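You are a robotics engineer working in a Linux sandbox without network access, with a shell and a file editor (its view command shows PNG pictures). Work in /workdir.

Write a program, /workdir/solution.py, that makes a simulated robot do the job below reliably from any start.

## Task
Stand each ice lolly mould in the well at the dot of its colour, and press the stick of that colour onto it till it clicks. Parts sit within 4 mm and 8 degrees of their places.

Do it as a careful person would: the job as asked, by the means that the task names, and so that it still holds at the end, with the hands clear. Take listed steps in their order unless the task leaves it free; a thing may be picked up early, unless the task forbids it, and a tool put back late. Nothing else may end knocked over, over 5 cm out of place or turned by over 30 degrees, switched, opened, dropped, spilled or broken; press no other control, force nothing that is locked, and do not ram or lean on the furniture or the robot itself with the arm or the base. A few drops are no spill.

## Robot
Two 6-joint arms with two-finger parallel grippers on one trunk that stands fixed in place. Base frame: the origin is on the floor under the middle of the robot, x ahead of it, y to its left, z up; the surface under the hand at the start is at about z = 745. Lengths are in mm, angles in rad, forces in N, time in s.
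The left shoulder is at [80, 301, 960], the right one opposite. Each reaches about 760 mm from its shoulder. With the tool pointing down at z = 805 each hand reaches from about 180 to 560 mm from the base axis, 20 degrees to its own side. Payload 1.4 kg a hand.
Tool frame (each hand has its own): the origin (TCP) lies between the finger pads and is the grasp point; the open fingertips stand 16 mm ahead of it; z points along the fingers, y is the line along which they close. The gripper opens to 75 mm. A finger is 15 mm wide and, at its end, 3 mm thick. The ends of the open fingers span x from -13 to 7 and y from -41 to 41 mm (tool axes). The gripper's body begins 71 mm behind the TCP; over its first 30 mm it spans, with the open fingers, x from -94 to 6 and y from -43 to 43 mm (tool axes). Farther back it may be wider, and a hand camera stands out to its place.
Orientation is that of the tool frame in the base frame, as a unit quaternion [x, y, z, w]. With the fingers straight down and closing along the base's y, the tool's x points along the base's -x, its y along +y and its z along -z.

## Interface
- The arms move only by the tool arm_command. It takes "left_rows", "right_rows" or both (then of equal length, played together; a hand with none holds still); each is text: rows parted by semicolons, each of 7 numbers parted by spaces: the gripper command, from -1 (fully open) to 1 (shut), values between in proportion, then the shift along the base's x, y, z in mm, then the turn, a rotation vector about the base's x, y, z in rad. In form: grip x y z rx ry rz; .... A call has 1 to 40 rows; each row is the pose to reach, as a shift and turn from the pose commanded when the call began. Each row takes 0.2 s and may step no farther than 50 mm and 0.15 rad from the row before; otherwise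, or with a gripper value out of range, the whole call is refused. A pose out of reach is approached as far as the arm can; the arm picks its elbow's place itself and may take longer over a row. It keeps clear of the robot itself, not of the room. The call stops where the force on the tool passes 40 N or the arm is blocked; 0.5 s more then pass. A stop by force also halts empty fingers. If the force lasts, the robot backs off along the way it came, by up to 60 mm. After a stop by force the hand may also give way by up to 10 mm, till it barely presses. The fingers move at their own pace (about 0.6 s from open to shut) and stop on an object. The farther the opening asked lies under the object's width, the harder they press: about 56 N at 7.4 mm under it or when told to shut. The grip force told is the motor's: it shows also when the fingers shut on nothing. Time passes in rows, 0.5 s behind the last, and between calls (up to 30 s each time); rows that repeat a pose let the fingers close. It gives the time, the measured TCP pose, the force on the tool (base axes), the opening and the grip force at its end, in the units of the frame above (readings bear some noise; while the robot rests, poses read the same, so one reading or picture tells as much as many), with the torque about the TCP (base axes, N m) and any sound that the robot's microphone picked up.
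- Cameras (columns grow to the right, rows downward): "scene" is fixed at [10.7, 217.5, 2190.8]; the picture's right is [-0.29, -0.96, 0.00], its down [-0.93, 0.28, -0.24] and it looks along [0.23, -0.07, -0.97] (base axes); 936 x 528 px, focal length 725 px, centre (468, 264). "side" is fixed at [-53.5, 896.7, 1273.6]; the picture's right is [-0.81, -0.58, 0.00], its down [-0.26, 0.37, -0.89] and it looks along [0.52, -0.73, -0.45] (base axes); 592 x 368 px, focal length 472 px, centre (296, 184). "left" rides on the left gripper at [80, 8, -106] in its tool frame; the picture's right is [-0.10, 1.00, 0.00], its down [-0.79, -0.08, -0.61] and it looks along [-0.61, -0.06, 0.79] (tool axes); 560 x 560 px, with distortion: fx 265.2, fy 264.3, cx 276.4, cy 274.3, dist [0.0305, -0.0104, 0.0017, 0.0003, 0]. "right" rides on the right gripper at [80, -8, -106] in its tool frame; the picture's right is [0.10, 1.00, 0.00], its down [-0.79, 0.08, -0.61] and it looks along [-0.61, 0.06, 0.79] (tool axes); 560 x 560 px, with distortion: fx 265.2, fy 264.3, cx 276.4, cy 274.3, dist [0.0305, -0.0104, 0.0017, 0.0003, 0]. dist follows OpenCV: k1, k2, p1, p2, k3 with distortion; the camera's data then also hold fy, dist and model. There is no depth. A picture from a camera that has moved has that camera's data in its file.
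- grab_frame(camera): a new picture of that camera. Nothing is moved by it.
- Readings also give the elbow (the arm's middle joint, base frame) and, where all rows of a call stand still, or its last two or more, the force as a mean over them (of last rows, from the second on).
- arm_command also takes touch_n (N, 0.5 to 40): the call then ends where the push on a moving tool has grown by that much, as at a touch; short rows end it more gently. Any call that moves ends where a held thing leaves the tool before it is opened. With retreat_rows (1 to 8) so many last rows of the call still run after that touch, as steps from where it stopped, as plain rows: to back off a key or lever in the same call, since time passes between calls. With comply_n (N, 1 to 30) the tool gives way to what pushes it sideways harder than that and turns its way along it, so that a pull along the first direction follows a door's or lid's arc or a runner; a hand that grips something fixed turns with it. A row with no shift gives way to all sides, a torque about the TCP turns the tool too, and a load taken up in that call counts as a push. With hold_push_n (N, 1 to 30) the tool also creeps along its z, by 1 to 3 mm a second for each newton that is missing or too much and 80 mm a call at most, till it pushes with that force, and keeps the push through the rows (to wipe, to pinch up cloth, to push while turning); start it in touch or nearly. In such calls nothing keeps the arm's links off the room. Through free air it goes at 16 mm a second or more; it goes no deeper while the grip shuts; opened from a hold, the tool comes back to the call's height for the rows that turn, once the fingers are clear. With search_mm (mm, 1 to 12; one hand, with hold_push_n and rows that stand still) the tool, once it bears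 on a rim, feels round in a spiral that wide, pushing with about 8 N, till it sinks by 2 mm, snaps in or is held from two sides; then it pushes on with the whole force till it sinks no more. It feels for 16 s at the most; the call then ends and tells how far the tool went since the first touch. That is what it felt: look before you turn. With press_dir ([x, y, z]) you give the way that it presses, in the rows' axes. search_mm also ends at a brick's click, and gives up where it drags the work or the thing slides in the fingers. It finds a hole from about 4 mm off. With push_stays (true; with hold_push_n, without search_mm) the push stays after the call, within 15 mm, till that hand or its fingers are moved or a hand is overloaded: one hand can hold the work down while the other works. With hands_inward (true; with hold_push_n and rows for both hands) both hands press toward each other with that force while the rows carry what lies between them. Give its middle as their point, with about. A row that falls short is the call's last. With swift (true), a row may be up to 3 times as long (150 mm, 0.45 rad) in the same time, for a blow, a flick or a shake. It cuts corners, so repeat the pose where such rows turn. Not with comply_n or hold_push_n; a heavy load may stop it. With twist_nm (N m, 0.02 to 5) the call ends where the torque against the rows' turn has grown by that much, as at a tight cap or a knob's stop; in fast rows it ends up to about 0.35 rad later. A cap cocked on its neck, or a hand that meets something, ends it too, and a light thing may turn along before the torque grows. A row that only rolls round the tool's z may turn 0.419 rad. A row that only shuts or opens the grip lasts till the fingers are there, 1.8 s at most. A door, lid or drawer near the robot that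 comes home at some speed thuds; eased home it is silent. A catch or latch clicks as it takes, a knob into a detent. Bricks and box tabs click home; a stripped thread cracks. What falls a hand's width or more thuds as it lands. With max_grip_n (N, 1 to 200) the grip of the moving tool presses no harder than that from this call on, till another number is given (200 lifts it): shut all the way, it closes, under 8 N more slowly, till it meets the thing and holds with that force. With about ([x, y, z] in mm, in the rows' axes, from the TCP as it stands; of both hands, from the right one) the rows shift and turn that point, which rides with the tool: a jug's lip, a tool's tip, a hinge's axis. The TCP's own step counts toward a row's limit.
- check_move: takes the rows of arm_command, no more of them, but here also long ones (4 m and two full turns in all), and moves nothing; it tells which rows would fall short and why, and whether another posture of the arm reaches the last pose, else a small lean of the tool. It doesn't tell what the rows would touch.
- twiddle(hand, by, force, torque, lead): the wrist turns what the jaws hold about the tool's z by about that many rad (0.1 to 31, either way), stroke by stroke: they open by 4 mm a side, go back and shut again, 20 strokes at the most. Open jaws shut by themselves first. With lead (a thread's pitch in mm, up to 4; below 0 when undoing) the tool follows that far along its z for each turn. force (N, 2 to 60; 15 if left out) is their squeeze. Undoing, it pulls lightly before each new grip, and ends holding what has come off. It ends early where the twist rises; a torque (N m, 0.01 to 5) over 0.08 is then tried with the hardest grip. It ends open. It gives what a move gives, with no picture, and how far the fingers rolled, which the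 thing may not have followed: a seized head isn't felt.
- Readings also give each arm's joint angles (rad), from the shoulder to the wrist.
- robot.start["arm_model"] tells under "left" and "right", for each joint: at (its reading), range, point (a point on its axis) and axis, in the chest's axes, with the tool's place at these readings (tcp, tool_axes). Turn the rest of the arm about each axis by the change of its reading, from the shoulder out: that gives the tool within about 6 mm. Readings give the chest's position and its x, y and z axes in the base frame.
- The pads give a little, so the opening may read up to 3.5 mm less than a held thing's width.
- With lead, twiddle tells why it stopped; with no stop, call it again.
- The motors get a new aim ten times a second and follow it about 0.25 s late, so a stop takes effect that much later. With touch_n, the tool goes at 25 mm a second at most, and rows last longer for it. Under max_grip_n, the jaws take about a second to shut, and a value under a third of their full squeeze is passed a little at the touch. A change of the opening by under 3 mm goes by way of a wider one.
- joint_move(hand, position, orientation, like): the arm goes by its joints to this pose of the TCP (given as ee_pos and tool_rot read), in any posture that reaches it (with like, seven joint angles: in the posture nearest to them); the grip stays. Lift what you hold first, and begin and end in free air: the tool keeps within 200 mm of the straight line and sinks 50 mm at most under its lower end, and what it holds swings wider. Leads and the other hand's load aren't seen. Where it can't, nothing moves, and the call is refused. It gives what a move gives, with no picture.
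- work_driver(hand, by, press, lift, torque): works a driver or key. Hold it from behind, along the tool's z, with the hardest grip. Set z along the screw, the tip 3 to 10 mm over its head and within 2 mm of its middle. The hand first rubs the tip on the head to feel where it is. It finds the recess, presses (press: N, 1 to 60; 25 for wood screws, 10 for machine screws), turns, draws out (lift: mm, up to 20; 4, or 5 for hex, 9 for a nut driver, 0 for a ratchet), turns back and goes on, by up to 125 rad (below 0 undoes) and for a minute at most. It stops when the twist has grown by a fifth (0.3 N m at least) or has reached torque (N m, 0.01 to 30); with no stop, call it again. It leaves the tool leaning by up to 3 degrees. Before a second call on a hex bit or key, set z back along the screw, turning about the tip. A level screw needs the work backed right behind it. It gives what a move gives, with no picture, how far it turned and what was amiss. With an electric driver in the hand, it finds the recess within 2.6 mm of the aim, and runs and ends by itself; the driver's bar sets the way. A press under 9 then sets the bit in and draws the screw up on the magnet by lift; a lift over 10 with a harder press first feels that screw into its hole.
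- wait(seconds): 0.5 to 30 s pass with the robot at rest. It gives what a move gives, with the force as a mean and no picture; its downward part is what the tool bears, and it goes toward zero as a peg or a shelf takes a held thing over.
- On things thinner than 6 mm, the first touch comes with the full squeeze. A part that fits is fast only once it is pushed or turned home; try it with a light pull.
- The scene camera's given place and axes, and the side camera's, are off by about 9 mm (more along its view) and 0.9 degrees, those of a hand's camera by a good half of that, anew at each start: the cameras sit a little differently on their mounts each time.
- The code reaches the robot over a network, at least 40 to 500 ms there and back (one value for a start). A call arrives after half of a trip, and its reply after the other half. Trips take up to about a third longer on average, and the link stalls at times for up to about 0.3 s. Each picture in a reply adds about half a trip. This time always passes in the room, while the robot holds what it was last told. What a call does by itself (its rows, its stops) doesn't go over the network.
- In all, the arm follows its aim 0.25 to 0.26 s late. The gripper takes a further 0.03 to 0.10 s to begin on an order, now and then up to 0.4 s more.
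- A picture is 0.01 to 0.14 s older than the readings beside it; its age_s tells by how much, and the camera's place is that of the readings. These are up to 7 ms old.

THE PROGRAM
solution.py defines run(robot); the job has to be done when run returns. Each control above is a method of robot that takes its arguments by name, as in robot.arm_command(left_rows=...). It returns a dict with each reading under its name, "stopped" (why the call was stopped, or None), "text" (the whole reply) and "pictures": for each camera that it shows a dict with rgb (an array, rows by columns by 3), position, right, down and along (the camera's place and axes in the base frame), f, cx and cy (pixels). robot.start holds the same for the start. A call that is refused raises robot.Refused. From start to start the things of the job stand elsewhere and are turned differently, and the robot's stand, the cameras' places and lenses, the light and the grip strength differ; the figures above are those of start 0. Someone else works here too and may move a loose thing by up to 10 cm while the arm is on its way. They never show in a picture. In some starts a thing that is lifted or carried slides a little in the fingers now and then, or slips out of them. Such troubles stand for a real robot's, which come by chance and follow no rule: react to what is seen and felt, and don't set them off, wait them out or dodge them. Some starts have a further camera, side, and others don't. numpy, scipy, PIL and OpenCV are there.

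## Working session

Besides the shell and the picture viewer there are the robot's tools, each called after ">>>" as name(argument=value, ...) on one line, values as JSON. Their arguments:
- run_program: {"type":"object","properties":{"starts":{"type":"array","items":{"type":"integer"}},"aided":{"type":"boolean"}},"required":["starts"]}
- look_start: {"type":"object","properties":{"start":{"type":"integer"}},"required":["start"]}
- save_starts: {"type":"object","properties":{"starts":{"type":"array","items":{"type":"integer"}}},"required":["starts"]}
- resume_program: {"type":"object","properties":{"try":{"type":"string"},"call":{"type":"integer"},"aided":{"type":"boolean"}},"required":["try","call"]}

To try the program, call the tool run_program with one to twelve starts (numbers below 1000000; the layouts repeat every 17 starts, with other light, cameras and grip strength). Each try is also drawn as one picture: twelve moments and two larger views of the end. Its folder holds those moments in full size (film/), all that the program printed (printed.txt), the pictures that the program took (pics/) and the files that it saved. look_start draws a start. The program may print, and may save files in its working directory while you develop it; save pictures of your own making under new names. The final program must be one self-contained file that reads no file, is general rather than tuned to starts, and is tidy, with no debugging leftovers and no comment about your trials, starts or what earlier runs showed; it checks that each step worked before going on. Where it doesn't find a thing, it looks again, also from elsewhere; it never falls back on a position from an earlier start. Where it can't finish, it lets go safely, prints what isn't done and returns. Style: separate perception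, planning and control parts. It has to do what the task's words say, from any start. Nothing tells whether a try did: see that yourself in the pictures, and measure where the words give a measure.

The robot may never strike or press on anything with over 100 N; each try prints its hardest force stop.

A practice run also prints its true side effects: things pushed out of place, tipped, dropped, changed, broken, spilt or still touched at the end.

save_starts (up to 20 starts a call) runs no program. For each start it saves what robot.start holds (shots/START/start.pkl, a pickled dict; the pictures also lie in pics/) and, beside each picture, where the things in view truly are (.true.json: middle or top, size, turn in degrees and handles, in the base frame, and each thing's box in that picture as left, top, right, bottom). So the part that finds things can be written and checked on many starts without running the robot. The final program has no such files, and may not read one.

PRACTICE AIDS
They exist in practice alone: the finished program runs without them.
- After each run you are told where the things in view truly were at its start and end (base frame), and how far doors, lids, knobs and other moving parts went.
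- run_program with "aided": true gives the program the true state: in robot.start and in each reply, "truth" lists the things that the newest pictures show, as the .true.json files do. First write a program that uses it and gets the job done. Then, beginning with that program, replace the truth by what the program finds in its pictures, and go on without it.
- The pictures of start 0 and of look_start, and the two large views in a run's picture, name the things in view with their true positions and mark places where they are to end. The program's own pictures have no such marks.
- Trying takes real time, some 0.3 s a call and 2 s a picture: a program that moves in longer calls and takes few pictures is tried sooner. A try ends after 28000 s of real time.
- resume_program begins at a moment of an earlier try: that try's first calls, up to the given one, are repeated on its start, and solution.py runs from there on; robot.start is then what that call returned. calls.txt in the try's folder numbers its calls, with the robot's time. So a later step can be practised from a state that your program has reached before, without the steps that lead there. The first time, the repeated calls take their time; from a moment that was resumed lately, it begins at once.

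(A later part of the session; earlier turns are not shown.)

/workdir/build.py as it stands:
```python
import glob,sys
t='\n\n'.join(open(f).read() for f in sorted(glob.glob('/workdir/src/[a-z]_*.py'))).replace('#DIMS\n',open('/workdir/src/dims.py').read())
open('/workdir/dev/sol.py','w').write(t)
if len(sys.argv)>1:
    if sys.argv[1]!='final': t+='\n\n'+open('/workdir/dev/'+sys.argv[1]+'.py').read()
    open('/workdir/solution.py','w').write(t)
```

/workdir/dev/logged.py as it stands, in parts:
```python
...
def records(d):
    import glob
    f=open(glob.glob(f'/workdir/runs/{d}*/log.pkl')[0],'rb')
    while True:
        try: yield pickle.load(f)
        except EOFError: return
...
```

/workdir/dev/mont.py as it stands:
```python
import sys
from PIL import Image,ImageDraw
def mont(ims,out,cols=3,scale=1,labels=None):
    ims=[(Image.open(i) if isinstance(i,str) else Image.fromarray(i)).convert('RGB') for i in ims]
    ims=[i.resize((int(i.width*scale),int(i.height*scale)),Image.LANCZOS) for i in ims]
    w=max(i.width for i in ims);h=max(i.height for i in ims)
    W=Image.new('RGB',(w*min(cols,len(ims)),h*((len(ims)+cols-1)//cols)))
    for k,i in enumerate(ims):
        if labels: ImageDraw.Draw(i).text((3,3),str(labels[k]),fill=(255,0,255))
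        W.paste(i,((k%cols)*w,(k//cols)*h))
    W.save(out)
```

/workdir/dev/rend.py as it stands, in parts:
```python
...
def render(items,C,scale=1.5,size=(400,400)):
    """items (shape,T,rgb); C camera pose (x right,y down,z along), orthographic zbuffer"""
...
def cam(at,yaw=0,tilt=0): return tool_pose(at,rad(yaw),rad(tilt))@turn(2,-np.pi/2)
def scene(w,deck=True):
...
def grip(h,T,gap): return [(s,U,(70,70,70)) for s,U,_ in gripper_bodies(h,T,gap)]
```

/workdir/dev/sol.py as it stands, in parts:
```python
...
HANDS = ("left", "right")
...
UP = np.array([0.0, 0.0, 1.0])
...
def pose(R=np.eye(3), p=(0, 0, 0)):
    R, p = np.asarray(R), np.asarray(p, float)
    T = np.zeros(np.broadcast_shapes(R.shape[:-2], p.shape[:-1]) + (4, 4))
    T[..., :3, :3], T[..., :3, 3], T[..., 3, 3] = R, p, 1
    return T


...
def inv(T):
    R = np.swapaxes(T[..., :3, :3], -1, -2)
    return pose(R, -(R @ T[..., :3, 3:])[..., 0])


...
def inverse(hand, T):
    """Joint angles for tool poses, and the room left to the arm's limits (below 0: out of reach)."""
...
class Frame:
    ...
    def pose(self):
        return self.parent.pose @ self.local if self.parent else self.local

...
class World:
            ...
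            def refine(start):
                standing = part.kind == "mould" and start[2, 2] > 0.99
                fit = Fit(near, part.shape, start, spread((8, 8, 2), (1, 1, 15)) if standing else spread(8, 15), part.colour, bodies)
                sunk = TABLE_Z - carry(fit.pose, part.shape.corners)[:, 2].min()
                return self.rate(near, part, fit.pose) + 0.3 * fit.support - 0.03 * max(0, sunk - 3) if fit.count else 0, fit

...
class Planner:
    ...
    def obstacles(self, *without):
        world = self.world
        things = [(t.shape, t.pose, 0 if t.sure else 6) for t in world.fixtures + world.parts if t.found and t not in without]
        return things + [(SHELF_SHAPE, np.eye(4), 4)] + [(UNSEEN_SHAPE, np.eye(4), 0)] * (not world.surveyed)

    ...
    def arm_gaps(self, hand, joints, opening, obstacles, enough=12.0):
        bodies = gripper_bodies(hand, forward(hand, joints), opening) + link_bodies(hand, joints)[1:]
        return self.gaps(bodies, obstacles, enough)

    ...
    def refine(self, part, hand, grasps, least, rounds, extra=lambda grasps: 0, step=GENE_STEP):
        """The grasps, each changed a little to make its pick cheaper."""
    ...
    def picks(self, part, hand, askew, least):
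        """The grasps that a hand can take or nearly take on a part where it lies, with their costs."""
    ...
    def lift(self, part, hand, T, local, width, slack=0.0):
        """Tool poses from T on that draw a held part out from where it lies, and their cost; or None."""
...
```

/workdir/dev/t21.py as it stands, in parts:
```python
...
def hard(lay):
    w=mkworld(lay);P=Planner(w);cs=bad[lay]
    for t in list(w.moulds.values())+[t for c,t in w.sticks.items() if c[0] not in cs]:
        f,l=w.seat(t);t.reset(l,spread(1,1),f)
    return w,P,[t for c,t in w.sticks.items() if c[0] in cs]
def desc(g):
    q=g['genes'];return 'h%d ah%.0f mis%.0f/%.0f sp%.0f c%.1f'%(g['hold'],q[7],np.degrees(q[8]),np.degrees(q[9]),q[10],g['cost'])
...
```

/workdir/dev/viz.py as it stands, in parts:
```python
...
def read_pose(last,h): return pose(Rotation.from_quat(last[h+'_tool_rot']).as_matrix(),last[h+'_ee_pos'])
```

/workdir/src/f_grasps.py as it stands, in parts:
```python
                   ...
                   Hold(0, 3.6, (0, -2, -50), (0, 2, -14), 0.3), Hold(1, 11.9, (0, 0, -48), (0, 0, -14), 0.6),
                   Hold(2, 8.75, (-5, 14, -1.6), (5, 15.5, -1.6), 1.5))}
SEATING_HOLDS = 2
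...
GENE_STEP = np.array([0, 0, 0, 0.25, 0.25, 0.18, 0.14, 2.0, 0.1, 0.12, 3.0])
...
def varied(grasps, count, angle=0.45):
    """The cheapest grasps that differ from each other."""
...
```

```bash
cd /workdir; sed -i 's/Hold(2, 8.75, (-5, 14, -1.6), (5, 15.5, -1.6), 1.5)/Hold(2, 8.75, (-6, 18, -1.6), (6, 19.5, -1.6), 1.5)/' src/f_grasps.py; python3 build.py; cd dev; cat > t22.py <<'E'
from t21 import *
ims=[]
for a in sys.argv[2:]:
    lay,c=int(a[:-1]),a[-1];w,P,ts=hard(lay);t=[t for t in ts if t.colour[0]==c][0];best=None
    for h in HANDS:
        t0=time.time();pk=np.concatenate([P.picks(t,h,a,0.5) for a in (False,True)]);t1=time.time()
        if not len(pk): continue
        v=P.refine(t,h,varied(pk,80,.3),0.5,10,step=1.6*GENE_STEP);v=P.refine(t,h,varied(v,16,.2),0.5,12);v=varied(v,5,.3);t2=time.time();s=f'{lay} {t.colour[0]} {h[0]} n{len(pk)} ok{(pk["cost"]<100).sum()}'
        for g in v[:3]:
            T=t.pose@g['pose'];gap=P.arm_gaps(h,inverse(h,T[None])[0],g['opening'],P.obstacles(t))[0]
            l=P.lift(t,h,T,inv(g['pose']),g['width']) if g['cost']<100 else None
            s+=f' | {desc(g)} gap{gap:.1f} tilt{np.degrees(np.arccos(-T[2,2])):.0f} L'+(f'{l[1]:.1f}' if l else '-')
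        if best is None or v[0]['cost']<best[1]['cost']: best=(h,v[0])
        print(s,f'({t1-t0:.0f} {t2-t1:.0f} {time.time()-t2:.0f}s)',flush=True)
    if best:
        h,g=best;it=scene(w)+grip(h,t.pose@g['pose'],g['opening'])
        for C in (cam(t.centre),cam(t.centre+30*UP,90,70),cam(t.centre+30*UP,180,50)): ims.append(render(it,C,1.1,(280,280)))
mont(ims,f'/workdir/v/{sys.argv[1]}.png',6)
E
export OMP_NUM_THREADS=1 OPENBLAS_NUM_THREADS=1; (timeout 570 python3 t22.py a 8b 12y 13b 15b 4o 15o > /tmp/o1 2>&1 & timeout 570 python3 t22.py b 5b 6b 14b 16o 16b 11r  > /tmp/o2 2>&1; wait); cat /tmp/o1 /tmp/o2
```

```text
8 b l n206 ok0 | h5 ah6 mis1/6 sp7 c408.1 gap-5.1 tilt58 L- | h2 ah6 mis0/-0 sp15 c408.1 gap-2.6 tilt50 L- | h1 ah4 mis-2/-1 sp21 c408.3 gap-3.4 tilt43 L- (2 1 0s)
8 b r n430 ok0 | h2 ah6 mis-10/3 sp7 c408.5 gap-2.5 tilt44 L- | h6 ah4 mis-1/-0 sp17 c408.6 gap-2.5 tilt37 L- | h5 ah9 mis-15/8 sp15 c408.9 gap-2.5 tilt39 L- (0 1 0s)
12 y l n930 ok0 | h5 ah4 mis-2/1 sp7 c407.5 gap-2.5 tilt38 L- | h2 ah2 mis-2/2 sp17 c408.0 gap-2.5 tilt41 L- | h4 ah8 mis4/-2 sp7 c408.4 gap-2.5 tilt64 L- (0 1 0s)
12 y r n1664 ok0 | h6 ah8 mis-2/3 sp10 c407.5 gap0.2 tilt21 L- | h5 ah12 mis-11/-0 sp7 c407.6 gap-0.1 tilt6 L- | h5 ah4 mis10/2 sp7 c407.7 gap-2.0 tilt6 L- (0 1 0s)
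13 b l n599 ok2 | h2 ah9 mis9/-13 sp17 c4.2 gap2.7 tilt18 L- | h5 ah7 mis4/-7 sp27 c5.1 gap1.3 tilt42 L- | h6 ah12 mis5/-2 sp7 c5.6 gap3.3 tilt23 L- (0 2 1s)
13 b r n902 ok4 | h2 ah7 mis-1/-13 sp17 c3.5 gap3.0 tilt15 L- | h5 ah6 mis-2/-5 sp30 c5.5 gap1.6 tilt31 L- | h6 ah10 mis-13/1 sp10 c6.3 gap3.3 tilt17 L1.2 (0 2 1s)
15 b l n554 ok3 | h2 ah11 mis1/-2 sp32 c2.6 gap4.8 tilt21 L- | h2 ah8 mis11/13 sp15 c5.0 gap1.9 tilt20 L- | h6 ah9 mis-2/-6 sp7 c5.4 gap3.3 tilt19 L- (0 2 1s)
15 b r n725 ok1 | h2 ah12 mis-3/-2 sp17 c2.8 gap4.6 tilt22 L- | h6 ah10 mis-5/-3 sp7 c5.3 gap3.3 tilt22 L0.8 | h6 ah10 mis2/-12 sp7 c7.6 gap3.0 tilt13 L1.2 (0 2 1s)
4 o r n19 ok0 | h6 ah12 mis-28/-10 sp14 c7.9 gap8.1 tilt47 L0.8 | h1 ah12 mis-13/-8 sp25 c410.3 gap-6.0 tilt52 L- | h2 ah12 mis-12/24 sp7 c411.5 gap-2.1 tilt57 L- (0 1 0s)
5 b l n355 ok1 | h6 ah12 mis1/-3 sp10 c4.1 gap6.6 tilt58 L1.0 | h1 ah11 mis17/1 sp11 c5.3 gap4.5 tilt45 L0.4 | h6 ah12 mis3/3 sp8 c5.9 gap4.4 tilt37 L0.4 (3 2 1s)
5 b r n457 ok5 | h1 ah12 mis-14/4 sp21 c3.5 gap6.7 tilt37 L0.4 | h2 ah7 mis-10/-2 sp17 c4.6 gap1.6 tilt34 L0.5 | h0 ah12 mis40/-6 sp17 c8.7 gap4.3 tilt56 L0.5 (0 2 1s)
6 b l n461 ok4 | h5 ah7 mis29/6 sp32 c4.1 gap6.6 tilt35 L0.8 | h4 ah9 mis-30/3 sp20 c4.2 gap6.7 tilt50 L0.7 | h4 ah10 mis-30/-7 sp23 c4.5 gap5.3 tilt47 L0.8 (0 2 1s)
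6 b r n357 ok0 | h5 ah9 mis-11/2 sp12 c4.8 gap3.2 tilt46 L1.2 | h1 ah5 mis-1/-4 sp10 c408.1 gap-5.1 tilt36 L- | h2 ah7 mis-3/3 sp23 c408.2 gap-4.4 tilt42 L- (0 1 0s)
14 b l n398 ok0 | h5 ah7 mis3/2 sp29 c408.0 gap-2.5 tilt48 L- | h2 ah5 mis0/0 sp7 c408.0 gap-5.9 tilt54 L- | h5 ah6 mis3/6 sp26 c408.2 gap-5.5 tilt58 L- (0 1 0s)
14 b r n549 ok0 | h6 ah12 mis9/-5 sp21 c4.2 gap5.5 tilt55 L0.8 | h2 ah12 mis-14/-5 sp20 c5.6 gap3.3 tilt33 L1.1 | h2 ah11 mis-22/-27 sp15 c6.0 gap4.6 tilt36 L0.9 (0 2 0s)
16 o l n368 ok0 | h5 ah6 mis1/3 sp17 c407.8 gap-2.5 tilt35 L- | h5 ah7 mis2/5 sp23 c407.9 gap-2.5 tilt41 L- | h2 ah7 mis-2/-0 sp7 c408.0 gap-2.5 tilt50 L- (0 1 0s)
16 o r n812 ok0 | h1 ah12 mis-20/1 sp15 c5.3 gap2.4 tilt21 L0.9 | h2 ah12 mis-19/-18 sp32 c5.7 gap3.0 tilt24 L- | h0 ah12 mis30/3 sp10 c114.1 gap1.3 tilt60 L- (0 2 1s)
16 b l n592 ok3 | h2 ah12 mis15/-7 sp23 c3.7 gap4.8 tilt31 L1.3 | h1 ah12 mis21/-5 sp14 c4.5 gap5.0 tilt33 L0.4 | h6 ah12 mis1/16 sp13 c5.8 gap3.7 tilt46 L0.4 (0 2 1s)
16 b r n375 ok0 | h5 ah2 mis-2/0 sp9 c407.7 gap-2.5 tilt31 L- | h5 ah0 mis-0/-1 sp17 c407.9 gap-6.2 tilt55 L- | h5 ah8 mis-1/0 sp13 c408.0 gap-6.1 tilt57 L- (0 1 0s)
11 r l n693 ok0 | h5 ah6 mis-33/9 sp7 c8.5 gap1.6 tilt35 L0.5 | h0 ah7 mis7/5 sp12 c407.5 gap-4.3 tilt42 L- | h4 ah0 mis6/-3 sp26 c407.8 gap-4.6 tilt45 L- (0 2 0s)
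11 r r n1513 ok1 | h4 ah11 mis-0/-12 sp20 c3.6 gap3.0 tilt47 L0.5 | h4 ah9 mis-25/13 sp17 c6.5 gap1.6 tilt27 L1.1 | h4 ah11 mis1/22 sp20 c6.9 gap0.7 tilt59 L1.2 (0 2 0s)
```

View /workdir/v/a.png

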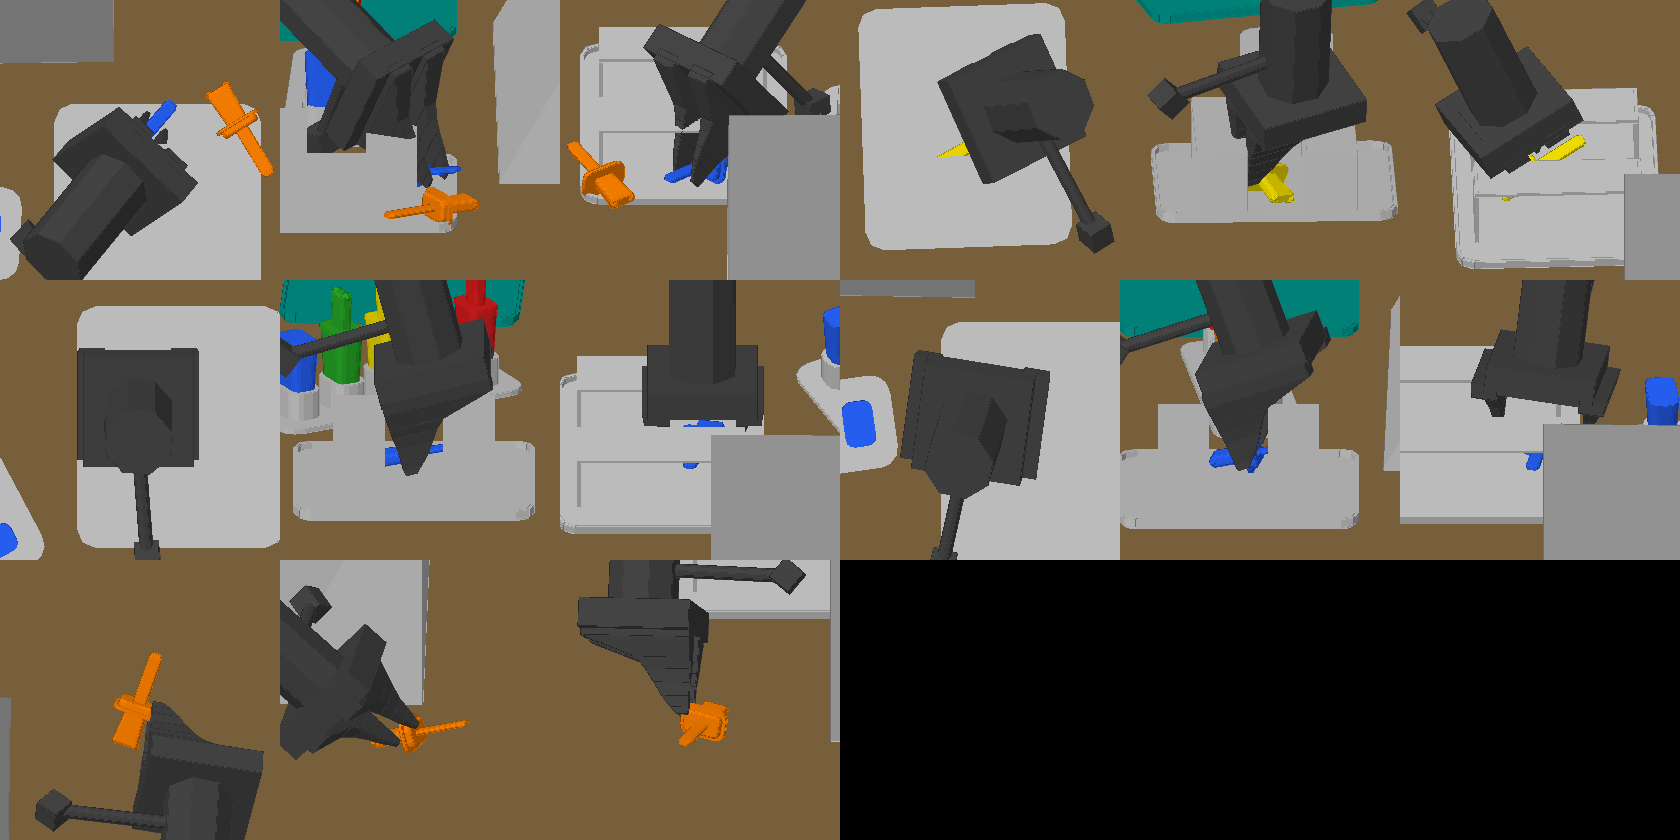

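```bash
cd /workdir; cat dev/t16.py; cd dev; cat > t23.py <<'E'
from viz import *
from logged import *
import sys
it=records(sys.argv[1]);st=next(it)[2]
C={h:read_pose(st,h) for h in HANDS}
for n,(name,k,r) in enumerate(it,1):
    if name!='arm_command': continue
    for h in HANDS:
        if h+'_rows' in k:
            row=np.array(k[h+'_rows'].split(';')[-1].split(),float);C[h]=pose(Rotation.from_rotvec(row[4:]).as_matrix()@C[h][:3,:3],C[h][:3,3]+row[1:4])
            R=read_pose(r,h)
            if n>=int(sys.argv[2]): print(n,h[0],'g%.2f'%row[0],'lag',(C[h][:3,3]-R[:3,3]).round(1),((inverse(h,C[h])[0]-inverse(h,R)[0])*1000).round(0),'F',r[h+'_ft_force'],r['stopped'] or '',[l[:150] for l in r['text'].split('\n') if l and not l.startswith(('left_','right_','chest','time'))][:2] if len(sys.argv)>3 else '')
            if r['stopped']: C[h]=R
E
ls ../runs/01[1-3]*/ | head -50; python3 t23.py 012 30 | cut -c1-150 | head -70
```

```text
from viz import *
from logged import *
from replay import look_state
np.set_printoptions(precision=1)
def tau(h,a,r):
    R=forward(h,a)[:3,:3];J=tool_jacobian(h,a);return J[:3].T@(R.T@r[h+'_ft_force'])/1000+J[3:].T@(R.T@r[h+'_torque'])
run,ck,n0=sys.argv[1],sys.argv[2],int(sys.argv[3]);lo,hi=int(sys.argv[4]),int(sys.argv[5])
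recs=list(records(run))
if n0: sk=look_state(ck,f'ck{n0}');cmd={h:forward(h,sk.arms.command[h]) for h in HANDS}
else: cmd={h:read_pose(recs[0][2],h) for h in HANDS}
last={h:np.zeros(6) for h in HANDS};lc=dict(last)
for i,(n,k,r) in enumerate(recs):
    if n=='arm_command':
        h='left' if 'left_rows' in k else 'right';rows=k[h+'_rows'].split(';');v=np.array(rows[-1].split(),float)
        cmd[h]=pose(Rotation.from_rotvec(v[4:]).as_matrix()@cmd[h][:3,:3],cmd[h][:3,3]+v[1:4]);c=inverse(h,cmd[h])[0];a=inverse(h,read_pose(r,h))[0]
        if lo<=i+n0<=hi: print(i+n0,h[0],len(rows),'dcmd',np.round(1e3*(c-lc[h])).astype(int),'moved',np.round(1e3*(a-last[h])).astype(int),'lag',np.round(1e3*(c-a)).astype(int),'F',r[h+'_ft_force'],'tau',(-tau(h,a,r)).round(2).tolist(),r['stopped'] or '')
        last[h]=a;lc[h]=c
../runs/011_start0/:
calls.txt
ck22.pkl
ck30.pkl
ck51.pkl
ck59.pkl
ck75.pkl
film
film.png
log.pkl
ov
pics
printed.txt
solution.py
st
trace.txt

../runs/012_start0/:
calls.txt
film
film.png
log.pkl
ov
pics
printed.txt
solution.py
st
trace.txt

../runs/013_start0/:
calls.txt
ck83.pkl
ck95.pkl
film
film.png
log.pkl
ov
pics
printed.txt
solution.py
st
trace.txt
```

```bash
cd /workdir/dev; python3 t23.py 011 23 | cut -c1-150 | head -70; python3 - <<'E'
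from logged import *
for n,(name,k,r) in enumerate(records('011')):
    if n in (46,47,48): print(n,name,[l for l in r['text'].split('\n') if not l.startswith(('left_','right_','chest'))])
E
```

```text
23 l g-0.25 lag [ 2.9  2.8 -2.3] [ -3.  11.  -7. -11.   9.   8.] F [-0.7, -0.7, 0.7]  
25 l g-0.25 lag [-3.   0.5 -5.9] [ 3. 13.  5. -5.  6.  8.] F [-0.3, -0.6, -1.1]  
27 l g-0.25 lag [-3.3 -0.9 -6. ] [  4.  11.   9. -10.   1.  -9.] F [1.3, 1.0, -0.1]  
28 l g1.00 lag [-3.1 -0.6 -5.8] [  4.   9.  11. -12.   0.  -3.] F [0.6, 1.4, 0.8]  
29 l g1.00 lag [1.7 2.5 8.9] [  2. -19.  -7.   3.   0.  -5.] F [-0.9, 0.0, -0.3]  
31 l g1.00 lag [ 2.3 -2.5 -1.1] [-5.  4. -1. -9. -3. -9.] F [-1.6, 0.0, -0.3]  
32 l g1.00 lag [ 3.6 -2.2 -1. ] [ -3.  10. -12.  -5.  -7. -10.] F [-2.3, 0.4, -0.7]  
34 l g1.00 lag [-1.9  1.3 -7.3] [ 4. 13.  7. -7. -5. -3.] F [1.5, -1.1, 0.9]  
36 l g1.00 lag [ 0.5  0.7 -5.3] [ 2. 15. -5. -3. -2. -7.] F [-1.0, 0.3, 0.3]  
37 l g1.00 lag [-0.4 -0.1  0.2] [-2. -2.  4. -1.  6.  9.] F [0.1, 0.3, -0.3]  
38 l g1.00 lag [ 0.4 -1.   0.6] [ 1. -0. -1. -0. -8.  0.] F [-1.3, 0.0, -0.5]  
39 l g1.00 lag [ 0.  -0.9  0.4] [  2.  -2.   3.  -3. -12.  -1.] F [-0.3, 0.4, 0.6]  
40 l g1.00 lag [0.  0.1 0.2] [-1.  1. -4.  4.  5.  8.] F [-0.7, 1.0, -0.4]  
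42 l g1.00 lag [-2.4  0.2 -7.6] [ 3. 12.  9. -9. -8.  1.] F [0.1, 0.4, 0.7]  
43 l g1.00 lag [-2.4  0.2 -7. ] [ 1. 12.  7. -7. -2. -0.] F [0.1, -0.5, -0.1]  
44 l g1.00 lag [-2.8  0.4 -7.1] [ 4. 11.  9. -8. -8.  6.] F [-0.2, -0.1, 1.0]  
45 l g1.00 lag [-3.2 -0.  -9.7] [  0.  16.  12. -14.  -3.   0.] F [0.5, 0.5, 5.0]  
46 l g1.00 lag [ -3.3   0.6 -13.7] [  4.  21.  21. -29.  -8.  -2.] F [0.2, 0.1, 6.7]  
48 l g0.01 lag [ -3.3   1.1 -14.4] [  6.  23.  20. -28. -10.  -1.] F [-0.7, 0.6, -0.2]  
49 l g0.01 lag [ 2.6 -2.   9. ] [ -4. -16.  -8.   5.  -0.   4.] F [0.5, -0.9, -1.2]  
52 l g-0.25 lag [-1.   0.3  0.8] [  6. -13.  12.  -8.  -7.  -8.] F [0.2, -0.9, -0.5]  
54 l g-0.25 lag [-2.5 -1.4 -4.6] [ -6.  10.   9. -11.   9.  11.] F [-0.1, -0.5, 0.3]  
56 l g-0.25 lag [-2.7 -1.  -4.6] [ -2.  11.   9. -11.   5.   6.] F [0.1, -0.3, 0.7]  
57 l g1.00 lag [-2.6 -0.8 -4.1] [-2. 10.  8. -9.  5.  7.] F [-0.3, 0.4, 1.9]  
58 l g1.00 lag [2.6 1.6 5.1] [  5. -14.  -6.   1.  -6.  -9.] F [-0.7, -1.0, -0.5]  
60 l g1.00 lag [-0.1 -0.9 -3.2] [-4.  9. -5.  2.  8.  7.] F [-3.2, 0.9, -1.2]  
62 l g1.00 lag [-0.3  1.5 -4. ] [ 0.  7.  3. -3.  8.  0.] F [1.1, -0.1, -0.8]  
64 l g1.00 lag [ 1.5  0.4 -0.1] [ 1. -0.  1. -7.  1. -5.] F [1.3, -0.8, 0.6]  
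66 l g1.00 lag [-1.1  1.3 -7. ] [  3.  10.  10. -10.  -3.   8.] F [0.9, -0.3, 0.0]  
67 l g1.00 lag [-1.3  3.7 -8.8] [ 5. 15.  5. -6.  3.  0.] F [-0.3, -0.4, 0.2]  
68 l g1.00 lag [-2.1  1.  -9.6] [ 1. 19.  1. -4. -0.  3.] F [0.4, -0.9, 0.2]  
69 l g1.00 lag [ 1.1  3.2 -9.1] [  5.  16.   6. -18.   3.  -6.] F [-0.5, -1.2, 2.4]  
70 l g1.00 lag [ -2.    2.5 -15.1] [ -0.  20.  22. -29.  11.   0.] F [-0.2, -0.4, 4.1]  
72 l g0.01 lag [ -1.9   2.9 -16. ] [  0.  24.  18. -26.  12.  -0.] F [0.1, 0.5, -0.1]  
73 l g0.01 lag [ 1.5 -2.3 11.3] [ -4. -24.   1.   0.   4.   8.] F [0.2, 0.6, -1.6]  
76 l g0.18 lag [ 4.2  0.1 -3.7] [  3.  10.  -0. -18.   2.  -4.] F [-2.2, 1.5, -0.7]  
46 arm_command ['time_s: 109.7', "left joints allow a turn about the tool's z of: [2.269, -1.745]"]
47 grab_frame ['taken']
48 arm_command ['time_s: 111.7', "left joints allow a turn about the tool's z of: [2.269, -1.745]"]
```

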